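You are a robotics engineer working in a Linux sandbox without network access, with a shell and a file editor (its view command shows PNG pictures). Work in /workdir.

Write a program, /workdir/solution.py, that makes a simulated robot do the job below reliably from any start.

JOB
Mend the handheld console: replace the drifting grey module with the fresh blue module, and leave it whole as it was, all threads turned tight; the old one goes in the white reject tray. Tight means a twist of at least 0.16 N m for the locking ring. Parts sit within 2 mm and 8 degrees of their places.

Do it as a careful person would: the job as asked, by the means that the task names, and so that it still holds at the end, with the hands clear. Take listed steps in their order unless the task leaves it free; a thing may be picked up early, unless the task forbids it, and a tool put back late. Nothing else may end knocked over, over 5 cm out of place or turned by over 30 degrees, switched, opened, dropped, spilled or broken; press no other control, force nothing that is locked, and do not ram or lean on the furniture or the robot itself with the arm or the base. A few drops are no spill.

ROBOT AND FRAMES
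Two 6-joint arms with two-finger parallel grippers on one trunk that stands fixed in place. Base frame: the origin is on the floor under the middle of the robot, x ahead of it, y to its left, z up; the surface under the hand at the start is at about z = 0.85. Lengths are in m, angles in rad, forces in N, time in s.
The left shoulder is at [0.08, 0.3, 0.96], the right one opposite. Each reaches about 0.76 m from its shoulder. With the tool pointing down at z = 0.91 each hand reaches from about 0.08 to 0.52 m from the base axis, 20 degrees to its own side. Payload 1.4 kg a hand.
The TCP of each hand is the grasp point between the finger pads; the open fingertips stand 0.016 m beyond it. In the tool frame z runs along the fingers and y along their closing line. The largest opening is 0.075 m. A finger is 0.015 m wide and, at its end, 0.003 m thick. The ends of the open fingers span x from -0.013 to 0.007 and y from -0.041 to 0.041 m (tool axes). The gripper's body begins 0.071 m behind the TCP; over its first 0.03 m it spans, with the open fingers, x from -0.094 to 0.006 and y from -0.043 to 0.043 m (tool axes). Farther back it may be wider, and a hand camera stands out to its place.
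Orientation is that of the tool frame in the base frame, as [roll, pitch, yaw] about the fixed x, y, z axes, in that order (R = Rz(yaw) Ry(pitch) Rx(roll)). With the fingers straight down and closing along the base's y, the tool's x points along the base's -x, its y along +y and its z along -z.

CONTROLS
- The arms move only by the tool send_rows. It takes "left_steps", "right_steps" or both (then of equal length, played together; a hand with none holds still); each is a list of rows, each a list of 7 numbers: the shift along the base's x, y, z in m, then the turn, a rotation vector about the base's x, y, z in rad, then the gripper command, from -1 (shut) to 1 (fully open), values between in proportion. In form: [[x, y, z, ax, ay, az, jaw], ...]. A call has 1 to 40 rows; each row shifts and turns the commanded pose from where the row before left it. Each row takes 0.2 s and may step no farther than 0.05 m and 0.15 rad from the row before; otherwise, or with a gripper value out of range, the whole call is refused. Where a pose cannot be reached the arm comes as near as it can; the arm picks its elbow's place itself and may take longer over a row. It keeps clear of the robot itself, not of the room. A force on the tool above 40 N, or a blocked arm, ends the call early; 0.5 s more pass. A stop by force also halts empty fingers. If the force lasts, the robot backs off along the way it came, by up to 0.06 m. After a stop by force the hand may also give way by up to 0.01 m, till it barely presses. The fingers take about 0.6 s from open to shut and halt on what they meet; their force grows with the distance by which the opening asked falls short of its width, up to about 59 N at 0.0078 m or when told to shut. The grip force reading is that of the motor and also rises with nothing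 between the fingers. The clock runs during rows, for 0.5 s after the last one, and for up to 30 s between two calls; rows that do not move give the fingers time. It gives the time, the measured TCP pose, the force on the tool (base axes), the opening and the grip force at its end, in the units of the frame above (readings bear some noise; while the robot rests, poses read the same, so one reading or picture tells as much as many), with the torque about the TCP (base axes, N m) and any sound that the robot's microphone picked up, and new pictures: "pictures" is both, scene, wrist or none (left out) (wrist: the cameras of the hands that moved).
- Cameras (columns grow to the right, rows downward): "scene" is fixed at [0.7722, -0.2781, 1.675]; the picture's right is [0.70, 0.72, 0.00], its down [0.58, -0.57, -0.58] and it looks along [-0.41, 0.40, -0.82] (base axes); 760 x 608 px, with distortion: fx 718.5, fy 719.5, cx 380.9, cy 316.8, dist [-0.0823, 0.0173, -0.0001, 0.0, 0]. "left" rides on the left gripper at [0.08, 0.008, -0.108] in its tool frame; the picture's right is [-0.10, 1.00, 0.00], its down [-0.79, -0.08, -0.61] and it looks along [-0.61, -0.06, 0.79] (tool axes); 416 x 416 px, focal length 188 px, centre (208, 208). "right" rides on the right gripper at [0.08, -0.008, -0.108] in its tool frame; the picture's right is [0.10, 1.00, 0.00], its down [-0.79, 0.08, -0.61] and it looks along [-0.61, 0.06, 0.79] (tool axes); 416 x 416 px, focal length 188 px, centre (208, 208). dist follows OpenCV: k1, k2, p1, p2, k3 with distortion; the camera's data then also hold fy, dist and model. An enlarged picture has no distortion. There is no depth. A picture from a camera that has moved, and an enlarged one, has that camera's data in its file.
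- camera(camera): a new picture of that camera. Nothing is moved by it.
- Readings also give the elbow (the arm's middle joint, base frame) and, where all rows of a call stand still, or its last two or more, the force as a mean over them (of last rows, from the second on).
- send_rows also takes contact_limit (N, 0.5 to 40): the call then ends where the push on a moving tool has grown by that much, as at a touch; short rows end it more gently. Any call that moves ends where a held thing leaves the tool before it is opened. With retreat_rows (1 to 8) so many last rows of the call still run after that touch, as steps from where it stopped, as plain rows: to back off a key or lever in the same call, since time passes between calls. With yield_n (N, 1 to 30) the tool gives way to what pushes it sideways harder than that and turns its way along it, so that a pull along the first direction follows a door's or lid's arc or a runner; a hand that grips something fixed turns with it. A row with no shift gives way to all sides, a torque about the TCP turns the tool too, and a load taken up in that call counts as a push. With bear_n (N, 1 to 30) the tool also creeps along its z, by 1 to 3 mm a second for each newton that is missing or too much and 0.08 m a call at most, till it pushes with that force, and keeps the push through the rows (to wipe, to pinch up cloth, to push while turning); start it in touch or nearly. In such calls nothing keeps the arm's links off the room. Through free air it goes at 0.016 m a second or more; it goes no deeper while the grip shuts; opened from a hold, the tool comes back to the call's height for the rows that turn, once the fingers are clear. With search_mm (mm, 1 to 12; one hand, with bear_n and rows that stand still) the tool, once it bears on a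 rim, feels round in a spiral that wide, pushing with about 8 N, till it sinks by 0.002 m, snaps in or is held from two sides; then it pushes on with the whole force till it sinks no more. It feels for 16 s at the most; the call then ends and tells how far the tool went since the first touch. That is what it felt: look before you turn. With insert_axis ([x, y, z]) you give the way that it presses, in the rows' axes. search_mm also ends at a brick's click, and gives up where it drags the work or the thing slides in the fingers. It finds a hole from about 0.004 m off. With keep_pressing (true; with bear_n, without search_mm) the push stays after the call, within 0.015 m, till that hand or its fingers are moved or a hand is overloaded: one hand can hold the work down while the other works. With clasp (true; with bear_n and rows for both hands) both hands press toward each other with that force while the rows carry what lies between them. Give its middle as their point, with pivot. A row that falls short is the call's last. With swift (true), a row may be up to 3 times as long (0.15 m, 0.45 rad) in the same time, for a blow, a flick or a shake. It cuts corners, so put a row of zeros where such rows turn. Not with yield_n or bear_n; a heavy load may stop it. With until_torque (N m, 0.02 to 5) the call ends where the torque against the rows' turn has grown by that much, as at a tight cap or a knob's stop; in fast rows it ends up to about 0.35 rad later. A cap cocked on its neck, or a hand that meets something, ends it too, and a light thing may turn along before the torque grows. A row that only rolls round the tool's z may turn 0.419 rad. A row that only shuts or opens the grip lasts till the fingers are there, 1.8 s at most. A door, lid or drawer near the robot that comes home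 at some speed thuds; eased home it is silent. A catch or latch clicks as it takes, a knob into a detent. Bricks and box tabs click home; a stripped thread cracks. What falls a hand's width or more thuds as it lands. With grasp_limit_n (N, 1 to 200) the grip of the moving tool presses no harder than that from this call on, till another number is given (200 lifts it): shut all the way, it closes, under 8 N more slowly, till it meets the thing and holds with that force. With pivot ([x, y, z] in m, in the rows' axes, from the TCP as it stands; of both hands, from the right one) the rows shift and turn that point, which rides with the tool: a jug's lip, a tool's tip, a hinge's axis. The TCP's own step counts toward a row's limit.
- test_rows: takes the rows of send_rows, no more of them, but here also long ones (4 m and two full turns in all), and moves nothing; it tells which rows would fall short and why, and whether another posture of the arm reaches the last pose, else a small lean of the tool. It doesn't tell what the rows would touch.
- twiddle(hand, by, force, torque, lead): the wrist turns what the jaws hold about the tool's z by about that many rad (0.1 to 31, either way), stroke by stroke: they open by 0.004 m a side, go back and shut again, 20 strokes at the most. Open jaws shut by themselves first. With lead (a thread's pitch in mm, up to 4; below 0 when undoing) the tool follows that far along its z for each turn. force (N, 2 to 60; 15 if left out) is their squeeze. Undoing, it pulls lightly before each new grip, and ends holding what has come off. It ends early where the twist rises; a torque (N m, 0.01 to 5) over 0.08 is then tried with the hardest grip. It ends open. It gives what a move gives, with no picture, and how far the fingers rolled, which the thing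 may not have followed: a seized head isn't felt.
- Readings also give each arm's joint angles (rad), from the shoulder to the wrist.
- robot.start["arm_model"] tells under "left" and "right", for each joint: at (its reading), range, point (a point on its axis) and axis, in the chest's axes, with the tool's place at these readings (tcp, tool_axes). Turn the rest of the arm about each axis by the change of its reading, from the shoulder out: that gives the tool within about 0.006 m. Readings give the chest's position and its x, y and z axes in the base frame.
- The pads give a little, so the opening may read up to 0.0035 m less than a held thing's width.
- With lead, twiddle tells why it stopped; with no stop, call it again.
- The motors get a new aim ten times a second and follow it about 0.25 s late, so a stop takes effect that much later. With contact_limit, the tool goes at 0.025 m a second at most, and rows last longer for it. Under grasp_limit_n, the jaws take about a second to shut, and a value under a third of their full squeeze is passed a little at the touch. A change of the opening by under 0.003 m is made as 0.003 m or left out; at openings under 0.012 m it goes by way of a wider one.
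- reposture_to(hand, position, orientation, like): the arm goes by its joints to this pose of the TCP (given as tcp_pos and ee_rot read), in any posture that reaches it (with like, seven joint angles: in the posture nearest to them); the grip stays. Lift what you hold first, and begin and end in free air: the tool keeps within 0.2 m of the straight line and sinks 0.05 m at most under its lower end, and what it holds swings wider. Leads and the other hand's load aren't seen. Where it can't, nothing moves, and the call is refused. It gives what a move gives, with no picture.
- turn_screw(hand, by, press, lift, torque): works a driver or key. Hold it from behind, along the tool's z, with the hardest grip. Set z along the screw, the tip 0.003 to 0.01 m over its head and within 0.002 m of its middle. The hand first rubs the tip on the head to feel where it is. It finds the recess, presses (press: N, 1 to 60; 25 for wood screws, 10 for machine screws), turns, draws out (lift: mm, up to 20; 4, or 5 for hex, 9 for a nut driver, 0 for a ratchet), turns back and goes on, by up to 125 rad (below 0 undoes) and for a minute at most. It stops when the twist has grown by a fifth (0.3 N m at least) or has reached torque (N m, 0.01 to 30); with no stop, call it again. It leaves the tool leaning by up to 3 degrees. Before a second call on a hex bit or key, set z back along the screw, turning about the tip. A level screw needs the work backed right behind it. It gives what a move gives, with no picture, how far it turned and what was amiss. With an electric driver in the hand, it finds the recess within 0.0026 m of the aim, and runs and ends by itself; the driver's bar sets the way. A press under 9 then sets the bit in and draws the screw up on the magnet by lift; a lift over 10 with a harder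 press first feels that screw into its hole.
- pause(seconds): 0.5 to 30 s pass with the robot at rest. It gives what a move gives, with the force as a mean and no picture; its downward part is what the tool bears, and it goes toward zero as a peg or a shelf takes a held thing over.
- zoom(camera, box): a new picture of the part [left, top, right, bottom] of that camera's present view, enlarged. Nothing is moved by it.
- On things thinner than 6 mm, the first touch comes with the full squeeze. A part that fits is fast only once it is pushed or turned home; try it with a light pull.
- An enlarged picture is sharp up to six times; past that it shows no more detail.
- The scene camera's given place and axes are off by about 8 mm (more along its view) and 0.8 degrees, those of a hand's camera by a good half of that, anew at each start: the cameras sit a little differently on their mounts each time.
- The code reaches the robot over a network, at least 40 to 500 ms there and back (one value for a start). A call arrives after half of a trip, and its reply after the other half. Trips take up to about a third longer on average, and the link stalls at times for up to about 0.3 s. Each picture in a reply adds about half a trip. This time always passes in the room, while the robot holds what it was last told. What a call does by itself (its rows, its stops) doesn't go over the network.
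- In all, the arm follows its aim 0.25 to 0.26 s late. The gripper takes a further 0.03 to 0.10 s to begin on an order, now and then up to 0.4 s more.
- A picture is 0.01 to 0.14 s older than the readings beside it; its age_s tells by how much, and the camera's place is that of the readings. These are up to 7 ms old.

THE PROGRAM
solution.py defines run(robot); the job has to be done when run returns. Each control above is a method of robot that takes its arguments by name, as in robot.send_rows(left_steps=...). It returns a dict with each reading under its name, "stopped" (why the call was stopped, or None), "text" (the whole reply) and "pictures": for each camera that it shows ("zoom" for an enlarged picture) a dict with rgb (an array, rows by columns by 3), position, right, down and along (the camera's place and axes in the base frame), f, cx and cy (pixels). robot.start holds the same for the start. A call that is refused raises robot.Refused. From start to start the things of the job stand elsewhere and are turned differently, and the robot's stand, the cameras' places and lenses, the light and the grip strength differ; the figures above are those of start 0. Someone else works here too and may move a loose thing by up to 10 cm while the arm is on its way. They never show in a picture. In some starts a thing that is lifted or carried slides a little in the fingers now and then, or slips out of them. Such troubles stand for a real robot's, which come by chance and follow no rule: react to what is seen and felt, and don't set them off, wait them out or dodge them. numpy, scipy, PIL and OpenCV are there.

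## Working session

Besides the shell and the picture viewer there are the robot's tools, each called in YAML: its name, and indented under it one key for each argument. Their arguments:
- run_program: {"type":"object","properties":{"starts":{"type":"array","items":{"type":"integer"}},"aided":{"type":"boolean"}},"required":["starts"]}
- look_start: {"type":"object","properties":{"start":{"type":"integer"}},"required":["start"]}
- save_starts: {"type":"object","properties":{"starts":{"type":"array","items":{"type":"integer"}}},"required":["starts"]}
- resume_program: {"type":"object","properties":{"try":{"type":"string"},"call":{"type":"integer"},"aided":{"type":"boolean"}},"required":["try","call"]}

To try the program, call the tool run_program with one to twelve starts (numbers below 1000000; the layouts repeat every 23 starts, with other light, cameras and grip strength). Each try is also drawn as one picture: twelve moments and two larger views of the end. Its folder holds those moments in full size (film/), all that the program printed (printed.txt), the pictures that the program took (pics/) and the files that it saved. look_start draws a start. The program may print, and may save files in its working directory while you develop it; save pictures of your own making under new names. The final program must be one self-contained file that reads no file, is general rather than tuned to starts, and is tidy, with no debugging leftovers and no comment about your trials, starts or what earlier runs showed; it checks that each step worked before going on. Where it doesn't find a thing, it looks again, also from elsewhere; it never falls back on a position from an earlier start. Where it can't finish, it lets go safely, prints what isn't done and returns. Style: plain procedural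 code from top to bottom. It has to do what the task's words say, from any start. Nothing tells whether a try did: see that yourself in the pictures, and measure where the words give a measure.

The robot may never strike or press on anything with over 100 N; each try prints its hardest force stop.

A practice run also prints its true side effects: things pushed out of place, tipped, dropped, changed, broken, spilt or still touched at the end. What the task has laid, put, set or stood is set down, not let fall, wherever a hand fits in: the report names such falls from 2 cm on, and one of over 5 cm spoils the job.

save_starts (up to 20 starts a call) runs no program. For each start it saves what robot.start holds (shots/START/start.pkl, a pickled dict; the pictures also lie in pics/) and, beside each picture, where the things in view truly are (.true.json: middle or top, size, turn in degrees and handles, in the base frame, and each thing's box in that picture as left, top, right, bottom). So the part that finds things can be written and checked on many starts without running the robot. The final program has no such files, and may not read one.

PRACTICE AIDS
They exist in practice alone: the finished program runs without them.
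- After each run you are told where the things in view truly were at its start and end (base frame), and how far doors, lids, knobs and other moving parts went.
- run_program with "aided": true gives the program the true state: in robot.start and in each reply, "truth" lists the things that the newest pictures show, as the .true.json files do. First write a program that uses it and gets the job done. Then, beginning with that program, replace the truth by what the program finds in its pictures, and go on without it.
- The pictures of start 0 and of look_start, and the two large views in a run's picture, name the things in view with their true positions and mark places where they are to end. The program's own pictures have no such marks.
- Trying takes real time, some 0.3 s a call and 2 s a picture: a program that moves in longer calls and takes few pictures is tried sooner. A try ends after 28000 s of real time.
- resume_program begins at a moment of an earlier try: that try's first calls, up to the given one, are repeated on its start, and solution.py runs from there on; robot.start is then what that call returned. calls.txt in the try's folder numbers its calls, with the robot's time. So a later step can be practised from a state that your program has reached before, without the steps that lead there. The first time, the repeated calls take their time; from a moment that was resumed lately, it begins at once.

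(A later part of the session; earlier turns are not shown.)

```bash
cd /workdir; grep -v "fit#" runs/027_start0/log.txt | cut -c1-150
```

```text
[122 237] move l  [500. 214. 876.] err (2.5 -3.0 3.4 | 0.3 -0.2 -0.1) w 0.0177
[125 242] move l  [500. 214. 901.] err (0.9 -2.0 -1.6 | 0.2 0.0 -0.0) w 0.0387
[126 243] move l  [495. 212. 905.] err (-0.6 -0.6 -1.6 | 0.1 0.7 -0.2) w 0.0747
[127 243]   rec#2 bluemodule q=0.92 (494.9 212.0 850.8 | 0.6 -0.1 0.5) d(-0.2 -0.2 0.8 | 0.6 -0.1 0.2)
[128 246] move l  [495. 212. 866.] err (0.6 -1.0 -0.1 | -0.1 -0.1 -0.0) w 0.0387
[130 248] move l  [495. 212. 891.] err (0.4 -0.2 1.3 | -0.1 -0.3 0.0) w 0.0177
[131 248] w 0.0177 (-0.5 0.3 -0.3 | 0.5 -0.5 -0.2)
[132 251] move l  [428. 112. 898.] err (-2.6 1.0 -2.3 | 0.2 0.5 0.0) w 0.0177
[132 251] CHECKPOINT new 132
[133 252] move l  [428. 112. 896.] err (-0.2 -0.3 -0.0 | -0.1 -0.1 -0.1) w 0.0177
[135 252] * hover corner [ 2.2 -2.4 14.9] (2.1 -2.4 16.7 | -4.7 -4.8 0.1) F None fresh blue module [435, 109, 891] y-90.0 t6
[136 256] * down corner [ 2.3 -1.8  3.7] (2.3 -1.7 5.3 | -4.5 -4.4 0.2) F [0.9, -0.3, 2.6] 
[137 258] * slid corner [-4.   3.9 -0. ] (-4.1 3.9 1.4 | -3.8 -3.7 -0.1) F [0.9, -2.6, 0.0] 
[138 260] * flat corner [-3.8  3.6  1. ] (-3.8 3.6 0.8 | 0.7 0.8 -0.2) F [2.6, -2.1, 3.5] 
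[139 263] * push corner [-2.6  1.8 -0.8] (-2.6 1.8 -1.0 | 0.3 0.6 -0.2) F [-2.0, 1.4, 12.3] 
[142 265] * pushed corner [-0.6  0.1  1.9] (-0.6 0.1 1.9 | 0.3 -0.1 0.0) F None fresh blue module [432, 111, 876] y-89.0 t1
[143 268] * pull corner [-0.7  0.2  6.6] (-0.7 0.2 6.6 | -0.0 0.0 0.0) F [-3.7, 1.9, -0.3] 
[144 269] * out corner [ 0.   0.7 25.9] (0.1 0.7 26.0 | -0.2 -0.3 0.1) F [2.3, -0.8, 0.6] 
[145 271] move l  [428. 112. 895.] err (0.3 0.0 -1.3 | 0.3 -0.1 -0.2) w 0.0177
[147 271] * hover corner [ 3.1 -2.6 12.5] (2.9 -2.6 14.2 | -4.5 -4.4 -0.5) F None fresh blue module [435, 109, 888] y-90.0 t5
[148 274] * down corner [ 2.1 -2.1  3.7] (2.1 -2.0 5.3 | -4.5 -4.3 0.1) F [2.7, -2.0, 3.4] 
[149 276] * slid corner [-3.9  3.2  1.9] (-4.0 3.2 3.4 | -4.0 -4.0 0.1) F [-0.1, -1.3, 0.4] 
[150 279] * flat corner [-4.   2.9  1. ] (-4.0 2.9 0.8 | 0.3 0.8 -0.0) F [2.9, -1.4, 2.9] 
[151 282] * push corner [-2.4  1.2 -0.7] (-2.4 1.2 -0.7 | 0.1 0.4 -0.1) F [-0.2, -0.7, 14.0] 
[154 284] * pushed corner [-0.7  0.2  2. ] (-0.7 0.2 2.0 | 0.2 -0.0 -0.0) F None fresh blue module [432, 111, 876] y-89.0 t1
[155 286] * pull corner [ 1.4 -1.   7.1] (1.4 -1.0 7.2 | -0.1 -0.3 0.3) F [-1.6, 1.0, -1.3] 
[156 288] * out corner [-0.3  0.4 26.7] (-0.3 0.5 26.8 | -0.2 -0.2 0.3) F [1.7, -1.6, -0.4] 
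[157 289] move l  [428. 112. 895.] err (0.4 0.7 0.1 | 0.1 -0.1 -0.0) w 0.0177
[159 289] * hover corner [ 3.  -2.4 14. ] (2.9 -2.4 15.7 | -4.6 -4.4 -0.3) F None fresh blue module [435, 110, 890] y-90.0 t6
[160 292] * down corner [ 1.7 -2.6  3.8] (1.7 -2.5 5.4 | -4.5 -4.4 0.4) F [-2.0, 0.8, 1.1] 
[161 295] * slid corner [-4.2  2.9  2. ] (-4.3 2.9 3.4 | -4.0 -3.7 -0.1) F [3.6, -2.7, 1.6] 
[162 297] * flat corner [-4.1  2.6  1.1] (-4.1 2.6 1.0 | 0.2 0.7 0.0) F [1.4, -1.6, 1.9] 
[163 300] * push corner [-3.1  0.3 -0.6] (-3.1 0.3 -0.7 | 0.1 0.6 -0.2) F [0.5, -0.5, 13.9] 
[166 302] * pushed corner [-0.8  0.3  2.2] (-0.8 0.3 2.2 | 0.0 -0.1 -0.3) F None fresh blue module [431, 112, 876] y-89.0 t1
[167 304] * pull corner [ 0.4 -0.3  7.9] (0.4 -0.3 8.0 | -0.3 -0.2 -0.0) F [1.7, -0.9, 1.1] 
[168 306] * out corner [ 0.2 -0.5 26.4] (0.2 -0.5 26.5 | -0.2 -0.2 -0.1) F [1.2, -0.6, 2.2] 
[169 307] move l  [428. 112. 895.] err (-0.5 0.0 -1.4 | 0.2 0.2 -0.2) w 0.0177
[171 307] * hover corner [ 2.5 -2.4 12.3] (2.4 -2.5 14.0 | -4.5 -4.3 -0.4) F None fresh blue module [434, 110, 888] y-90.0 t6
[172 311] * down corner [ 2.  -2.3  3.6] (2.0 -2.2 5.3 | -4.7 -4.3 0.2) F [0.2, -1.2, 2.3] 
[173 313] * slid corner [-3.7  3.9  0.1] (-3.7 4.0 1.5 | -3.9 -3.9 0.2) F [2.1, -3.1, 1.7] 
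[174 316] * flat corner [-3.6  3.4  1.1] (-3.6 3.4 1.0 | 0.2 0.4 -0.1) F [3.7, -2.5, 2.4] 
[175 318] * push corner [-2.3  1.6 -0.7] (-2.2 1.6 -0.8 | 0.3 0.4 0.2) F [-1.6, -0.6, 12.9] 
[178 320] * pushed corner [-0.6 -0.2  1.8] (-0.7 -0.3 1.9 | -0.8 -0.1 -0.3) F None fresh blue module [430, 112, 876] y-88.0 t1
[179 323] * pull corner [-0.9 -0.4  5.8] (-0.9 -0.3 5.9 | -0.4 -0.0 0.1) F [-2.4, 0.3, -0.7] 
[180 324] * out corner [ 0.2 -0.5 26.2] (0.2 -0.5 26.3 | -0.3 -0.1 0.1) F [0.3, 0.4, 0.7] 
[181 326] move l  [427. 113. 895.] err (-0.0 0.2 0.2 | -0.0 0.0 0.1) w 0.0177
[183 326] * hover corner [ 2.4 -2.9 14.3] (2.4 -2.8 15.8 | -3.9 -4.3 0.7) F None fresh blue module [433, 110, 890] y-88.0 t5
[184 329] * down corner [ 2.4 -1.9  3.8] (2.4 -1.9 5.4 | -4.2 -4.3 0.1) F [1.5, -1.2, 3.2] 
[185 331] * slid corner [-4.7  2.7  2.5] (-4.8 2.7 4.0 | -4.4 -3.6 -0.0) F [1.9, -3.0, 2.4] 
[186 334] * flat corner [-4.5  2.4  1.5] (-4.5 2.4 1.3 | 0.3 0.9 -0.1) F [3.7, -4.4, 3.5] 
[187 337] * push corner [-3.2  0.8 -0.6] (-3.2 0.8 -0.7 | -0.0 0.6 0.0) F [-0.6, 0.4, 12.9] 
[190 339] * pushed corner [-0.9  0.3  2.2] (-0.9 0.3 2.1 | 0.1 -0.1 0.1) F None fresh blue module [430, 112, 876] y-89.0 t1
[191 341] * pull corner [ 1.5 -0.7  9.3] (1.5 -0.7 9.4 | -0.5 -0.5 0.2) F [0.1, -0.3, 0.3] 
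[192 343] * out corner [ 0.5  0.3 27. ] (0.6 0.4 27.1 | -0.3 -0.3 0.2) F [2.7, -1.7, 1.4] 
[193 344] move l  [427. 114. 894.] err (0.3 0.9 -0.5 | 0.0 0.1 -0.2) w 0.0177
[195 344] * hover corner [ 3.5 -1.7 13. ] (3.3 -1.7 14.7 | -4.8 -4.2 -0.2) F None fresh blue module [434, 111, 889] y-89.0 t6
[196 347] * down corner [ 2.6 -2.   3.9] (2.5 -2.0 5.5 | -4.5 -4.5 0.1) F [-0.9, 2.1, 2.4] 
[197 350] * slid corner [-5.4  4.4  4. ] (-5.4 4.4 5.4 | -3.9 -3.8 0.0) F [2.3, -2.6, 2.3] 
[198 352] * flat corner [-15.8  14.7   5.7] (-15.8 14.7 4.7 | 2.3 2.8 0.2) F [-2.4, 0.6, 4.1] 
[199 355] * push corner [-15.1  11.6   4.3] (-15.1 11.6 3.3 | 2.3 2.8 0.0) F [-1.0, 0.1, 17.2] 
[202 357] * pushed corner [-12.6  12.8   7.1] (-12.3 13.2 6.2 | 2.3 2.5 1.8) F None fresh blue module [419, 125, 880] y-87.0 t4
[203 360] * pull corner [1.4 0.  8.2] (1.4 0.0 8.3 | -0.1 -0.4 0.1) F [2.9, -2.8, 1.4] 
[204 361] * out corner [-0.3  1.8 25.4] (-0.2 1.9 25.5 | 0.0 -0.2 0.3) F [-0.1, -0.6, 0.1] 
```

```bash
cd /workdir; ls; ls dev dev/src; wc -l dev/src/*.py dev/*.py; cat dev/build.sh
```

```text
__pycache__
dev
pics
runs
shots
solution.py
start0
dev:
a1.py
a3.py
a4.py
base0.py
base1.py
build.sh
cal1.py
cal10.py
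cal11.py
cal12.py
cal2.pkl
cal2.py
cal3.py
cal4.py
cal5.py
cal6.py
cal7.py
cal8.pkl
cal8.py
cal9.py
e1.py
e2.py
e3.py
e4.py
e5.py
e6.py
fit.py
fm.py
kin.py
lab.py
mont.py
mounts.pkl
ortho.py
overlay.py
plot.py
r1.py
src
tab.py
vis0.py
x1.py
x2.py
x2_head.txt
x3.py
x4.py
x5.py
xlib.py

dev/src:
10_geom.py
20_solids.py
25_parts.py
30_fit.py
40_arm.py
50_look.py
60_handle.py
65_fetch.py
    65 dev/src/10_geom.py
    38 dev/src/20_solids.py
    51 dev/src/25_parts.py
   217 dev/src/30_fit.py
   202 dev/src/40_arm.py
   106 dev/src/50_look.py
   138 dev/src/60_handle.py
    57 dev/src/65_fetch.py
    19 dev/a1.py
    15 dev/a3.py
    14 dev/a4.py
    99 dev/base0.py
    24 dev/base1.py
    37 dev/cal1.py
    28 dev/cal10.py
    14 dev/cal11.py
    20 dev/cal12.py
    19 dev/cal2.py
    32 dev/cal3.py
    17 dev/cal4.py
    24 dev/cal5.py
    19 dev/cal6.py
    18 dev/cal7.py
    16 dev/cal8.py
    28 dev/cal9.py
    20 dev/e1.py
    28 dev/e2.py
    22 dev/e3.py
    14 dev/e4.py
    18 dev/e5.py
    26 dev/e6.py
   148 dev/fit.py
    12 dev/fm.py
    43 dev/kin.py
    57 dev/lab.py
    21 dev/mont.py
    10 dev/ortho.py
    70 dev/overlay.py
    16 dev/plot.py
    15 dev/r1.py
     9 dev/tab.py
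    20 dev/vis0.py
    23 dev/x1.py
    41 dev/x2.py
    29 dev/x3.py
    18 dev/x4.py
    22 dev/x5.py
    25 dev/xlib.py
  2024 total
#!/bin/bash
# usage: build.sh [experiment.py]   (none: final program)
cd /workdir
if [ -z "$1" ]; then cat dev/src/*.py > solution.py; else cat dev/src/*.py dev/overlay.py "$@" > solution.py; fi
python3 -m py_compile solution.py && wc -l solution.py
```

```bash
cd /workdir; cat dev/src/10_geom.py dev/src/20_solids.py dev/src/25_parts.py
```

```text
import cv2
import numpy as np
from scipy.ndimage import map_coordinates
from scipy.optimize import least_squares
from scipy.spatial import ConvexHull
from scipy.spatial.transform import Rotation

MM = 0.001
DEG = np.pi / 180
UP = np.array([0.0, 0.0, 1.0])
inv = np.linalg.inv
norm = np.linalg.norm


# ---------------------------------------------------------------- poses (4 x 4 matrices)

def rotmat(vector):
    return cv2.Rodrigues(np.array(vector, float))[0]


def rotvec(matrix):
    return Rotation.from_matrix(matrix[:3, :3]).as_rotvec()


def frame(place=(0, 0, 0), turn=(0, 0, 0)):
    pose = np.eye(4)
    pose[:3, :3] = turn if np.ndim(turn) == 2 else rotmat(turn)
    pose[:3, 3] = place
    return pose


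def apply(pose, points):
    return np.asarray(points) @ pose[:3, :3].T + pose[:3, 3]


def nudge(pose, step):
    """The pose shifted by step[:3] and turned about its own origin by step[3:], in outer axes."""
    return frame(pose[:3, 3] + step[:3], rotmat(step[3:]) @ pose[:3, :3])


def gap(pose, goal):
    """The step that nudges pose onto goal."""
    return np.r_[goal[:3, 3] - pose[:3, 3], rotvec(goal[:3, :3] @ pose[:3, :3].T)]


def shifted(pose, shift):
    return frame(pose[:3, 3] + shift, pose[:3, :3])


def wrap(angle):
    return (angle + np.pi) % (2 * np.pi) - np.pi


def yaw_of(pose):
    return np.arctan2(pose[1, 0] - pose[0, 1], pose[0, 0] + pose[1, 1])


def tilt_of(pose):
    return np.arccos(np.clip(pose[2, 2], -1, 1))


def upright(pose, z=None):
    return frame([pose[0, 3], pose[1, 3], pose[2, 3] if z is None else z], UP * yaw_of(pose))


# ---------------------------------------------------------------- shapes: convex solids, in mm

def rect(x0, x1, y0, y1):
    return [(x0, y0), (x1, y0), (x1, y1), (x0, y1)]


def circle(radius, x=0.0, y=0.0, count=36):
    angles = np.arange(count) * 2 * np.pi / count
    return np.c_[x + radius * np.cos(angles), y + radius * np.sin(angles)]


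def grip_outline(x, half, y0, y1, radius):
    """The outline of the console's grip: square on the screen's side, rounded on the other."""
    angles = np.linspace(0, np.pi / 2, 6)
    arc = np.c_[half - radius + radius * np.cos(angles), y1 - radius + radius * np.sin(angles)]
    return np.vstack([[(-half, y0), (half, y0)], arc, arc[::-1] * [-1, 1]]) + [x, 0]


def hull(colour, points):
    points = np.asarray(points, float) * MM
    planes = np.unique(ConvexHull(points).equations.round(7), axis=0)
    return {"colour": colour, "points": points, "planes": planes}


def solid(colour, *levels):
    """The hull of outlines, each followed by the heights at which it lies."""
    return hull(colour, [(x, y, z) for outline, *heights in levels for z in heights for x, y in outline])


def placed(pose, shape, colour=None):
    result = []
    for piece in shape:
        normals = piece["planes"][:, :3] @ pose[:3, :3].T
        result.append({"colour": colour or piece["colour"], "points": apply(pose, piece["points"]),
                       "planes": np.c_[normals, piece["planes"][:, 3] - normals @ pose[:3, 3]]})
    return result


# Each part has its origin at the middle of its underside, on the axis of the stick. Its axes are those of the
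# console: x away from the player, y toward the grip with the drifting stick, z up.

def module_shape(plastic):
    plate = [(-10.35, -12.85), (4.45, -12.85), (10.35, -6.95), (10.35, 10.85), (-10.35, 10.85)]
    return [solid(plastic, (plate, 0, 3.15)),
            solid("grey", (rect(-6.5, 6.5, -6.5, 6.5), 3.15, 13.9)),
            solid(plastic, (rect(-4.5, 4.5, 6.5, 9.2), 3.85, 11.15), (rect(-2.2, 2.2, 6.5, 9.2), 13.4)),
            solid(plastic, (rect(6.5, 9.2, -4.5, 4.5), 3.85, 11.15), (rect(6.5, 9.2, -2.2, 2.2), 13.4)),
            solid("metal", (rect(-4, 4, -11.45, -6.5), 3.15, 5.15)),
            solid("metal", (rect(-3.25, 3.25, -11.25, -6.5), 5.15, 8.4)),
            solid("grey", (circle(1.73, count=16), 13.9, 21), (circle(1.05, count=16), 21.7)),
            solid("dark", (circle(4.6, count=24), 13.9, 13.95))]


HUES = ("orange", "gold", "green", "blue", "white")
CAP, COVER, RING, OLD, NEW = "thumb cap", "grip cover", "locking ring", "grey module", "blue module"
SHAPES = {
    CAP: [solid("dark", (circle(9.85), 13.8, 17.2), (circle(9), 17.6)), solid("dark", (circle(4.43), 0, 13.8))],
    COVER: [solid("orange", (grip_outline(-12, 50, -26.66, 27, 17.6), 0, 19.3),
                  (grip_outline(-12, 49, -25.66, 26, 16.6), 20.3)),
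            solid("dark", (rect(-49.6, -26.4, -3.6, 3.6), 20.3, 21.9)),
            solid("dark", (rect(-41.6, -34.4, -11.6, 11.6), 20.3, 21.9)),
            solid("white", (rect(13.8, 32.1, -21.1, 13.1), 20.3, 20.35)),
            solid("mask", (circle(8.5, count=12), 20.3, 20.35))],
    RING: [solid("gold", (circle(22.5), 0, 13.5), (circle(21.7), 15.8)), solid("dark", (circle(6.5), 15.8, 15.85))],
    OLD: module_shape("pale"),
    NEW: module_shape("blue"),
}
SEATS = {name: frame([0, 0, 14.3 * MM if name == CAP else 0]) for name in SHAPES}
POCKET = [(-10.75, -13.25), (4.7, -13.25), (10.75, -7.2), (10.75, 11.25), (-10.75, 11.25)]
SCREEN = [solid("metal", (rect(-62, 38, -155, -27), -14, 3))]
SOCKET = SCREEN + [solid("green", (grip_outline(-12.2, 44.75, -21.7, 21.7, 11.5), -0.05, 0)),
                   solid("metal", (circle(19.15), 0, 4.85)),
                   solid("mask", (POCKET, 4.85, 4.9)),
                   solid("metal", (rect(32.35, 36, -24, 7), 0, 3.6)),
                   solid("metal", (rect(-60, -56.45, -24, 7), 0, 3.6)),
                   solid("metal", (rect(-42, -26, 21.55, 25), 0, 3.6))]
LEFT_GRIP = (SCREEN + SHAPES[COVER][:-1] + placed(SEATS[CAP], SHAPES[CAP])
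             + [solid("dark", (circle(7.4), 20.3, 20.35))])
RIGHT_STICK = frame([0, -182 * MM, 0])
RIGHT_GRIP = placed(inv(RIGHT_STICK), SCREEN) + [
    solid("orange", (grip_outline(-12, 50, -26.8, 27, 17.6) * [1, -1], -1.2, 18.5),
          (grip_outline(-12, 48.2, -25, 25.2, 15.8) * [1, -1], 20.3)),
    solid("dark", (circle(9.85), 27.6, 30.9)),
    solid("dark", (circle(6.8, count=24), 20.3), (circle(4.4, count=24), 27.6)),
    *(solid("dark", (circle(4.5, x + row, y, 16), 20.3, 21.9))
      for x, y in ((-46, 13), (-43, 0), (-38, -13)) for row in (0, 14))]
FINGER = [hull("mask", [(x, y, z) for x0, x1, thickness, z in levels for x in (x0, x1) for y in (-0.5, thickness)])
          for levels in ([(-9, 5, 4, 17), (-26, 6, 8, -6)], [(-26, 6, 8, -6), (-34, 9, 21, -40)])]
```

```bash
cd /workdir; cat dev/src/30_fit.py dev/src/40_arm.py
```

```text
# ---------------------------------------------------------------- fitting shapes to pictures

def colour_map(picture, colour):
    """How much each pixel looks like the colour: about 1 for yes and 0 for no."""
    if colour not in picture:
        red, green, blue = np.moveaxis(picture["smooth"], 2, 0)
        total = red + green + blue + 40
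        if colour == "orange":
            value = (red - blue) / total * 3.2 - 0.25
        elif colour == "gold":
            value = (np.minimum(red, 1.3 * green) - blue) / total * 3.0 - 0.2
        elif colour == "green":
            value = (green - np.maximum(red, 0.8 * blue)) / total * 5.0
        elif colour == "blue":
            value = (blue - np.maximum(red, 0.8 * green)) / total * 4.0
        elif colour == "white":
            value = np.minimum(blue, red) / 170
        else:
            value = np.zeros_like(red)
        picture[colour] = np.clip(value, -0.1, 1.2)
    return picture[colour]


def project(picture, points):
    local = apply(inv(picture["pose"]), points)
    return local[..., :2] / np.maximum(local[..., 2:], 0.01) * picture["f"] + picture["centre"]


def rays(picture, pixels):
    """Directions through pixels, scaled to unit depth."""
    flat = (np.asarray(pixels) - picture["centre"]) / picture["f"]
    return np.concatenate([flat, np.ones_like(flat[..., :1])], -1) @ picture["pose"][:3, :3].T


def on_level(picture, pixel, z):
    ray = rays(picture, pixel)
    return picture["pose"][:3, 3] + ray * (z - picture["pose"][2, 3]) / min(ray[2], -1e-3)


def first_hit(picture, pixels, scene):
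    """For each pixel, the number of the nearest solid (-1 for none) and its depth."""
    origin, directions = picture["pose"][:3, 3], rays(picture, pixels)
    which, depth = np.full(len(pixels), -1), np.full(len(pixels), np.inf)
    for number, piece in enumerate(scene):
        rate = directions @ piece["planes"][:, :3].T + 1e-12
        reach = -(piece["planes"][:, :3] @ origin + piece["planes"][:, 3]) / rate
        enter, leave = np.where(rate < 0, reach, 0).max(1), np.where(rate > 0, reach, np.inf).min(1)
        hit = (enter < leave) & (enter > 0) & (enter < depth)
        which[hit], depth[hit] = number, enter[hit]
    return which, depth


def outline_samples(picture, piece):
    """Evenly spaced places on a solid's outline: the two corners, the share between them, pixel and normal."""
    corners = project(picture, piece["points"])
    first = cv2.convexHull(corners.astype(np.float32), returnPoints=False)[:, 0]
    second = np.roll(first, -1)
    sides = corners[second] - corners[first]
    lengths = norm(sides, axis=1) + 1e-9
    ends = np.r_[0, np.cumsum(lengths)]
    at = np.arange(2.0, ends[-1], max(4.0, ends[-1] / 400))
    side = np.searchsorted(ends, at, "right") - 1
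    share = (at - ends[side]) / lengths[side]
    pixels = corners[first[side]] + sides[side] * share[:, None]
    normals = sides[side][:, ::-1] * [1, -1] / lengths[side, None]
    depth = np.maximum(apply(inv(picture["pose"]), piece["points"])[:, 2], 0.01)
    near, far = depth[first[side]], depth[second[side]]
    share = share * near / (share * near + (1 - share) * far)
    inside = ((pixels > 3) & (pixels < np.array(picture["smooth"].shape[1::-1]) - 3)).all(1)
    inside &= np.minimum(near, far) > 0.01
    return first[side][inside], second[side][inside], share[inside], pixels[inside], normals[inside]


def sample(image, pixels):
    return map_coordinates(image, [pixels[..., 1] - 0.5, pixels[..., 0] - 0.5], order=1, mode="nearest")


def nearest_edge(picture, pixels, normals, inner, outer, reach):
    """Along each normal, the offset and the strength of the best step from colour inner to colour outer."""
    offsets = np.arange(-np.ceil(reach) - 3, np.ceil(reach) + 3.1, 0.5)
    along = normals[:, ::-1] * [-1, 1]
    grid = (pixels[:, None, None] + offsets[:, None, None] * normals[:, None, None]
            + np.array([-1.5, 0, 1.5])[:, None] * along[:, None, None])
    rgb = np.stack([sample(picture["smooth"][..., c], grid).mean(2) for c in range(3)], -1)
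    if inner in HUES or outer in HUES:
        profile = sample(colour_map(picture, inner) - colour_map(picture, outer), grid).mean(2)
        step = profile[:, 3:-7] - profile[:, 7:-3]
    else:
        step = norm(rgb[:, 3:-7] - rgb[:, 7:-3], axis=2) / (rgb[:, 5:-5].mean(2) + 40)
    peak = (step[:, 1:-1] >= step[:, :-2]) & (step[:, 1:-1] > step[:, 2:])
    worth = peak * np.clip(step[:, 1:-1], 0, 0.4) * np.exp(-0.7 * (offsets[6:-6] / reach) ** 2)
    rows, best = np.arange(len(pixels)), worth.argmax(1)
    window = rgb[rows[:, None], best[:, None] + np.arange(1, 12)]
    change = window[:, 0] - window[:, -1]
    share = np.einsum("nkc,nc->nk", window - window[:, -1:], change) / ((change ** 2).sum(1)[:, None] + 1e-6)
    offset = offsets[best + 6] + np.clip(0.5 * np.clip(share, 0, 1).sum(1) - 2.75, -1.5, 1.5)
    return offset, np.where(worth.max(1) > 0, step[rows, best + 1], 0)


def visible_outlines(picture, pose, shape, others):
    """The outlines of the shape's solids that the camera sees, grouped by the colours on their two sides. Each
    row of a group holds: solid, two corners, the share between them, pixel (2) and normal (2)."""
    scene = placed(pose, shape) + list(others)
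    colours = np.array([piece["colour"] for piece in scene] + ["plain"])
    groups = []
    for number, piece in enumerate(scene[:len(shape)]):
        if piece["colour"] == "mask":
            continue
        first, second, share, pixels, normals = outline_samples(picture, piece)
        points = piece["points"][first] * (1 - share[:, None]) + piece["points"][second] * share[:, None]
        depth = apply(inv(picture["pose"]), points)[:, 2]
        front, _ = first_hit(picture, pixels - normals, scene)
        behind, behind_depth = first_hit(picture, pixels + 1.5 * normals, scene)
        seen = (front == number) & (behind_depth > depth - 0.5 * MM - 4 * depth / picture["f"])
        rows = np.c_[np.full(len(first), number), first, second, share, pixels, normals]
        for outer in sorted(set(colours[behind[seen]]) - {piece["colour"], "mask"}):
            if piece["colour"] != "metal" or outer in HUES:
                groups.append((piece["colour"], outer, rows[seen & (colours[behind] == outer)]))
    return groups


def find_edges(picture, pose, shape, others, reach):
    """The rows of the visible outlines, with the pixel of the edge found and how far it can be trusted."""
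    found = [np.zeros((0, 9))]
    for inner, outer, rows in visible_outlines(picture, pose, shape, others):
        offset, strength = nearest_edge(picture, rows[:, 4:6], rows[:, 6:8], inner, outer, reach)
        rows[:, 4:6] += offset[:, None] * rows[:, 6:8]
        found.append(np.c_[rows, np.clip((strength - 0.04) / 0.1, 0, 1)])
    return np.vstack(found)


def edge_points(shape, edges):
    start = np.cumsum([0] + [len(piece["points"]) for piece in shape])[edges[:, 0].astype(int)]
    points = np.vstack([piece["points"] for piece in shape])
    return (points[start + edges[:, 1].astype(int)] * (1 - edges[:, 3:4])
            + points[start + edges[:, 2].astype(int)] * edges[:, 3:4])


def fit(pictures, shape, guess, spread, others=(), reach=4 * MM, prior=None):
    """Refine a pose, known to within spread (three shifts, three turns), until the shape's outlines lie on the
    pictures' edges. Gives the pose, the share of the outline that matches and the information matrix."""
    pose, prior = guess, guess if prior is None else prior
    stiffness = np.diag(1 / np.asarray(spread, float) ** 2)
    scales = [p["f"] / norm(guess[:3, 3] - p["pose"][:3, 3]) for p in pictures]
    for stage in (1, 0.7, 0.45, 0.25, 0.12, 0, 0):
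        widths = [max(stage * reach * scale, 2.0) for scale in scales]
        edges = [find_edges(p, pose, shape, others, width) for p, width in zip(pictures, widths)]
        if sum(map(len, edges)) < 12:
            return guess, 0.0, np.zeros((6, 6))
        for strictness in (0.7, 0.5, 0.35):
            information, pull, matches = np.zeros((6, 6)), np.zeros(6), []
            for picture, rows, width in zip(pictures, edges, widths):
                points = apply(pose, edge_points(shape, rows))
                local = apply(inv(picture["pose"]), points)
                normals = rows[:, 6:8]
                miss = ((rows[:, 4:6] - project(picture, points)) * normals).sum(1)
                slope = np.c_[normals, -(local[:, :2] * normals).sum(1) / local[:, 2]] * picture["f"] / local[:, 2:]
                slope = slope @ picture["pose"][:3, :3].T
                slope = np.c_[slope, np.cross(points - pose[:3, 3], slope)]
                soft = max(strictness * width, 1.0)
                weight = rows[:, 8] / (1 + (miss / soft) ** 2) ** 2 / (2 * soft) ** 2
                information += (slope.T * weight) @ slope
                pull += slope.T @ (weight * miss)
                matches.append((rows[:, 8] > 0.3) & (np.abs(miss) < 1.5))
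            pose = nudge(pose, np.linalg.solve(information + stiffness, pull + stiffness @ gap(pose, prior)))
    return pose, np.concatenate(matches).mean(), information


def edge_map(picture, inner, outer, octant):
    """How much each pixel looks like an edge from colour inner to colour outer that faces the given way."""
    key = (inner, outer, octant) if inner in HUES or outer in HUES else ("any", octant % 8)
    if key not in picture:
        x, y = np.cos(octant * np.pi / 8), np.sin(octant * np.pi / 8)
        image = picture["smooth"] if key[0] == "any" else colour_map(picture, outer) - colour_map(picture, inner)
        slope_x, slope_y = (cv2.Sobel(image, cv2.CV_32F, i, 1 - i) / 4 for i in (1, 0))
        across, along = x * slope_x + y * slope_y, x * slope_y - y * slope_x
        if key[0] == "any":
            step = (norm(across, axis=2) - norm(along, axis=2)) / (image.mean(2) + 40)
        else:
            step = across - np.abs(along)
        value = step / (np.abs(step) + 0.15) * (step > 0.02)
        picture[key] = cv2.GaussianBlur(value.astype(np.float32), (0, 0), 0.7)
    return picture[key]


def slide(picture, pose, shape, others, span):
    """Shift a pose across the picture, by up to span, to where its outlines match best. Gives score and pose."""
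    origin = project(picture, pose[:3, 3])
    pad = int(span * picture["f"] / norm(pose[:3, 3] - picture["pose"][:3, 3])) + 1
    height, width = picture["smooth"].shape[:2]
    total, count = np.zeros((2 * pad + 1, 2 * pad + 1), np.float32), 8
    for inner, outer, rows in visible_outlines(picture, pose, shape, others):
        octants = np.round(np.arctan2(rows[:, 7], rows[:, 6]) * 8 / np.pi).astype(int) % 16
        for (x, y), octant in zip(rows[:, 4:6].astype(int), octants):
            left, right, top, low = max(x - pad, 0), min(x + pad + 1, width), max(y - pad, 0), min(y + pad + 1, height)
            total[top - y + pad:low - y + pad, left - x + pad:right - x + pad] += edge_map(
                picture, inner, outer, octant)[top:low, left:right]
        count += len(rows)
    row, column = np.unravel_index(total.argmax(), total.shape)
    place = on_level(picture, origin + [column - pad, row - pad], pose[2, 3])
    return total.max() / count, frame(place, pose[:3, :3])


def recognise(picture, shape, guesses, spread, others=(), span=15 * MM):
    """The best fit of a shape from several rough poses. Gives the pose and the share of outline that matches."""
    size = np.ptp(np.vstack([piece["points"] for piece in shape if piece["colour"] != "mask"]), axis=0).max()
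    ratio = min(1.0, 64 * norm(guesses[0][:3, 3] - picture["pose"][:3, 3]) / (min(size, 0.06) * picture["f"]))
    small = {"smooth": cv2.resize(picture["smooth"], None, fx=ratio, fy=ratio, interpolation=cv2.INTER_AREA),
             "pose": picture["pose"], "f": picture["f"] * ratio, "centre": picture["centre"] * ratio}
    ranked = sorted((slide(small, guess, shape, others, span) for guess in guesses), key=lambda x: -x[0])
    fits = []
    for _, pose in ranked[:4]:
        pose = slide(small, pose, shape, others, size / 8)[1]
        fits.append(fit([picture], shape, pose, spread, others, reach=min(size / 12, 5 * MM))[:2])
    return max(fits, key=lambda x: x[1])


# ---------------------------------------------------------------- the arms

JOINTS = [0, 1, 3, 4, 5, 6]
STIFFNESS = np.array([80.0, 80.0, 80.0, 10.0, 10.0, 10.0])        # N m per rad
FRICTION = np.array([0.005, 0.016, 0.011, 0.007, 0.008, 0.008])   # rad by which a joint trails its aim
PAD = np.array([-2.0, 0.0, 10.0]) * MM                            # where the fingers hold things, in tool axes
WIDEST = 0.075


class Trouble(Exception):
    """A step did not work."""


def new_arm(robot, name):
    model = robot.start["arm_model"][name]
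    axes = np.array(model["axis"])[JOINTS]
    arm = {"robot": robot, "name": name, "axes": axes / norm(axes, axis=1, keepdims=True),
           "points": np.array(model["point"])[JOINTS], "at": np.array(model["at"])[JOINTS],
           "range": np.array(model["range"])[JOINTS].T, "tool": frame(model["tcp"], squared(model["tool_axes"])),
           "chest": frame(robot.start["chest position"], squared(robot.start["chest axes"])),
           "offsets": np.zeros(6), "shift": np.eye(4), "opening": WIDEST, "holds": None}
    take_reading(arm, robot.start)
    camera = robot.start["pictures"][name]
    arm["aim"] = arm["joints"]
    arm["lens"] = {"f": camera["f"], "centre": np.array([camera["cx"], camera["cy"]]), "size": camera["rgb"].shape[0]}
    arm["mount"] = inv(tool(arm)) @ camera_pose(camera)
    return arm


def squared(axes):
    """The rotation nearest to these three axes."""
    left, _, right = np.linalg.svd(np.transpose(axes))
    return left @ right


def camera_pose(camera):
    return frame(camera["position"], squared([camera["right"], camera["down"], camera["along"]]))


def forward(arm, joints):
    """The tool's pose as it reads at these joint angles, and its Jacobian."""
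    pose, axes, points = arm["chest"], [], []
    for axis, point, angle in zip(arm["axes"], arm["points"], joints - arm["at"]):
        axes.append(pose[:3, :3] @ axis)
        points.append(apply(pose, point))
        turn = rotmat(axis * angle)
        pose = pose @ frame(point - turn @ point, turn)
    pose = pose @ arm["tool"]
    return pose, np.vstack([np.cross(axes, pose[:3, 3] - points).T, np.transpose(axes)])


def backward(arm, goal, joints):
    """The joint angles near these at which the tool's pose reads as goal, or None."""
    for _ in range(30):
        pose, jacobian = forward(arm, joints)
        miss = gap(pose, goal)
        if np.abs(miss).max() < 1e-5:
            return joints
        step = np.linalg.solve(jacobian.T @ jacobian + 1e-6 * np.eye(6), jacobian.T @ miss)
        joints = joints + step / max(1, np.abs(step).max() / 0.4)
    return None


def tool(arm, joints=None):
    """The tool's true pose, as far as the calibration knows it."""
    return arm["shift"] @ forward(arm, (arm["joints"] if joints is None else joints) + arm["offsets"])[0]


def joints_for(arm, pose, margin=0.05):
    """The joint readings at which the tool truly has this pose, or None where it is out of reach."""
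    out = pose[:3, 3] - apply(arm["chest"], arm["points"][0])
    bearing, sign = np.arctan2(out[1], out[0]), arm["axes"][0, 2]
    seed = np.array([sign * bearing, 0.7, 1.0, 1.3, np.pi / 2, sign * wrap(bearing - heading(pose))])
    joints = backward(arm, inv(arm["shift"]) @ pose, seed)
    if joints is None:
        return None
    joints = joints - arm["offsets"]
    room = np.minimum(joints - arm["range"][0], arm["range"][1] - joints)
    return joints if room.min() > margin and room[2] > 0.3 else None


def hand_turn(yaw, lean, toward=None):
    """Fingers down, closing across the way yaw, and tipped by lean toward that way or another."""
    toward = yaw if toward is None else toward
    return rotmat(lean * np.array([np.sin(toward), -np.cos(toward), 0])) @ rotmat(UP * yaw) @ np.diag([-1, 1, -1])


def heading(pose):
    return np.arctan2(-pose[0, 1], pose[1, 1])


def hand_at(point, turn):
    """The tool's pose with the finger pads at this point."""
    return frame(point - turn @ PAD, turn)


def pads(arm):
    return apply(tool(arm), PAD)


def take_reading(arm, reply):
    side = arm["name"]
    pose = frame(reply[side + "_tcp_pos"], Rotation.from_euler("xyz", reply[side + "_ee_rot"]).as_matrix())
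    arm["joints"] = backward(arm, pose, np.array(reply[side + "_joint angles"])[JOINTS])
    arm["width"] = reply[side + "_gripper_width"]
    arm["twist"] = reply[side + "_ft_torque"][2]
    arm["news"] = reply["text"]


def play(arm, path, opening=None, **options):
    """Lead the arm's aim through a list of joint angles, one row each. Tells whether it was stopped."""
    arm["opening"] = arm["opening"] if opening is None else min(opening, WIDEST)
    jaw = 2 * arm["opening"] / WIDEST - 1
    poses = [forward(arm, joints)[0] for joints in [arm["aim"], *path]]
    rows = []
    for step in map(gap, poses, poses[1:]):
        count = int(max(norm(step[:3]) / 0.045, norm(step[3:]) / 0.14)) + 1
        rows += [[*map(float, step / count), float(jaw)]] * count
    for start in range(0, len(rows), 40):
        reply = arm["robot"].send_rows(**{arm["name"] + "_steps": rows[start:start + 40]}, **options)
        take_reading(arm, reply)
        if reply["stopped"] or "out of reach" in reply["text"]:
            arm["aim"] = arm["joints"]
            return True
    arm["aim"] = path[-1]
    return False


def line(arm, first, last, pace):
    """Joint angles from first to last, with the wrist turning evenly and the tool going straight."""
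    start = forward(arm, first)[0]
    step = gap(start, forward(arm, last)[0])
    count = int(max(norm(step[:3]) / pace, norm(step[3:]) / min(8 * pace, 0.13))) + 1
    path = []
    for share in np.arange(1, count + 1) / count:
        joints = first + share * (last - first)
        for _ in range(3):
            pose, jacobian = forward(arm, joints)
            joints[:3] += np.linalg.solve(jacobian[:3, :3], start[:3, 3] + share * step[:3] - pose[:3, 3])
        path.append(joints)
    return path


def route(arm, poses, pace):
    """The aims that lead the tool straight from pose to pose, each joint being led by as much as it trails."""
    path, last = [], arm["aim"]
    for pose in poses:
        goal = joints_for(arm, pose, margin=0.03)
        if goal is None:
            raise Trouble(f"the {arm['name']} hand cannot reach {np.round(pose[:3, 3], 3)}")
        for joints in line(arm, last, goal, pace):
            path.append(within_range(arm, joints + FRICTION * np.tanh((joints - last) / (0.1 * pace))))
            last = joints
    return path, last


def within_range(arm, joints):
    return np.clip(joints, arm["range"][0] + 0.03, arm["range"][1] - 0.03)


def lead(arm, *poses, pace=0.004, opening=None):
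    """Lead the aim through poses at which the hand may be touching something."""
    path, goal = route(arm, poses, pace)
    if play(arm, path + [goal], opening):
        raise Trouble(f"the {arm['name']} arm was stopped on its way")


def move(arm, *poses, pace=0.025, opening=None):
    """Go through free air. What the arm ends off its aim is partly drift of the aim, and is allowed for."""
    lead(arm, *poses, pace=pace, opening=opening)
    arm["aim"] = arm["aim"] + 0.4 * (arm["joints"] - arm["aim"])


def loaded(arm, joints, force, twist=0.0):
    """The aim at which the finger pads, staying at these joint angles, press with this force and twist."""
    pose, jacobian = forward(arm, joints)
    torque = np.cross(pose[:3, :3] @ PAD, force) + UP * twist
    return within_range(arm, joints + jacobian.T @ np.r_[force, torque] / STIFFNESS)


def ramp(first, last, count):
    return list(np.linspace(first, last, count + 1)[1:])


def work(arm, stages):
    """Take the hand through stages of (pose, force, rows), so that at each pose it pushes with that force."""
    path, last, load = [], arm["joints"], arm["aim"] - arm["joints"]
    for pose, force, count in stages:
        joints = joints_for(arm, pose, margin=0.03)
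        if joints is None:
            raise Trouble(f"the {arm['name']} hand cannot reach {np.round(pose[:3, 3], 3)}")
        aim = loaded(arm, joints, np.array(force, float))
        trail = FRICTION * np.tanh((joints - last) / 0.003)
        path += [within_range(arm, step + trail) for step in ramp(last + load, aim, count)]
        last, load = joints, aim - joints
    if play(arm, path + [last + load]):
        raise Trouble(f"the {arm['name']} arm was stopped")


def set_fingers(arm, opening, **options):
    play(arm, [arm["aim"]] * 2, opening, **options)
```

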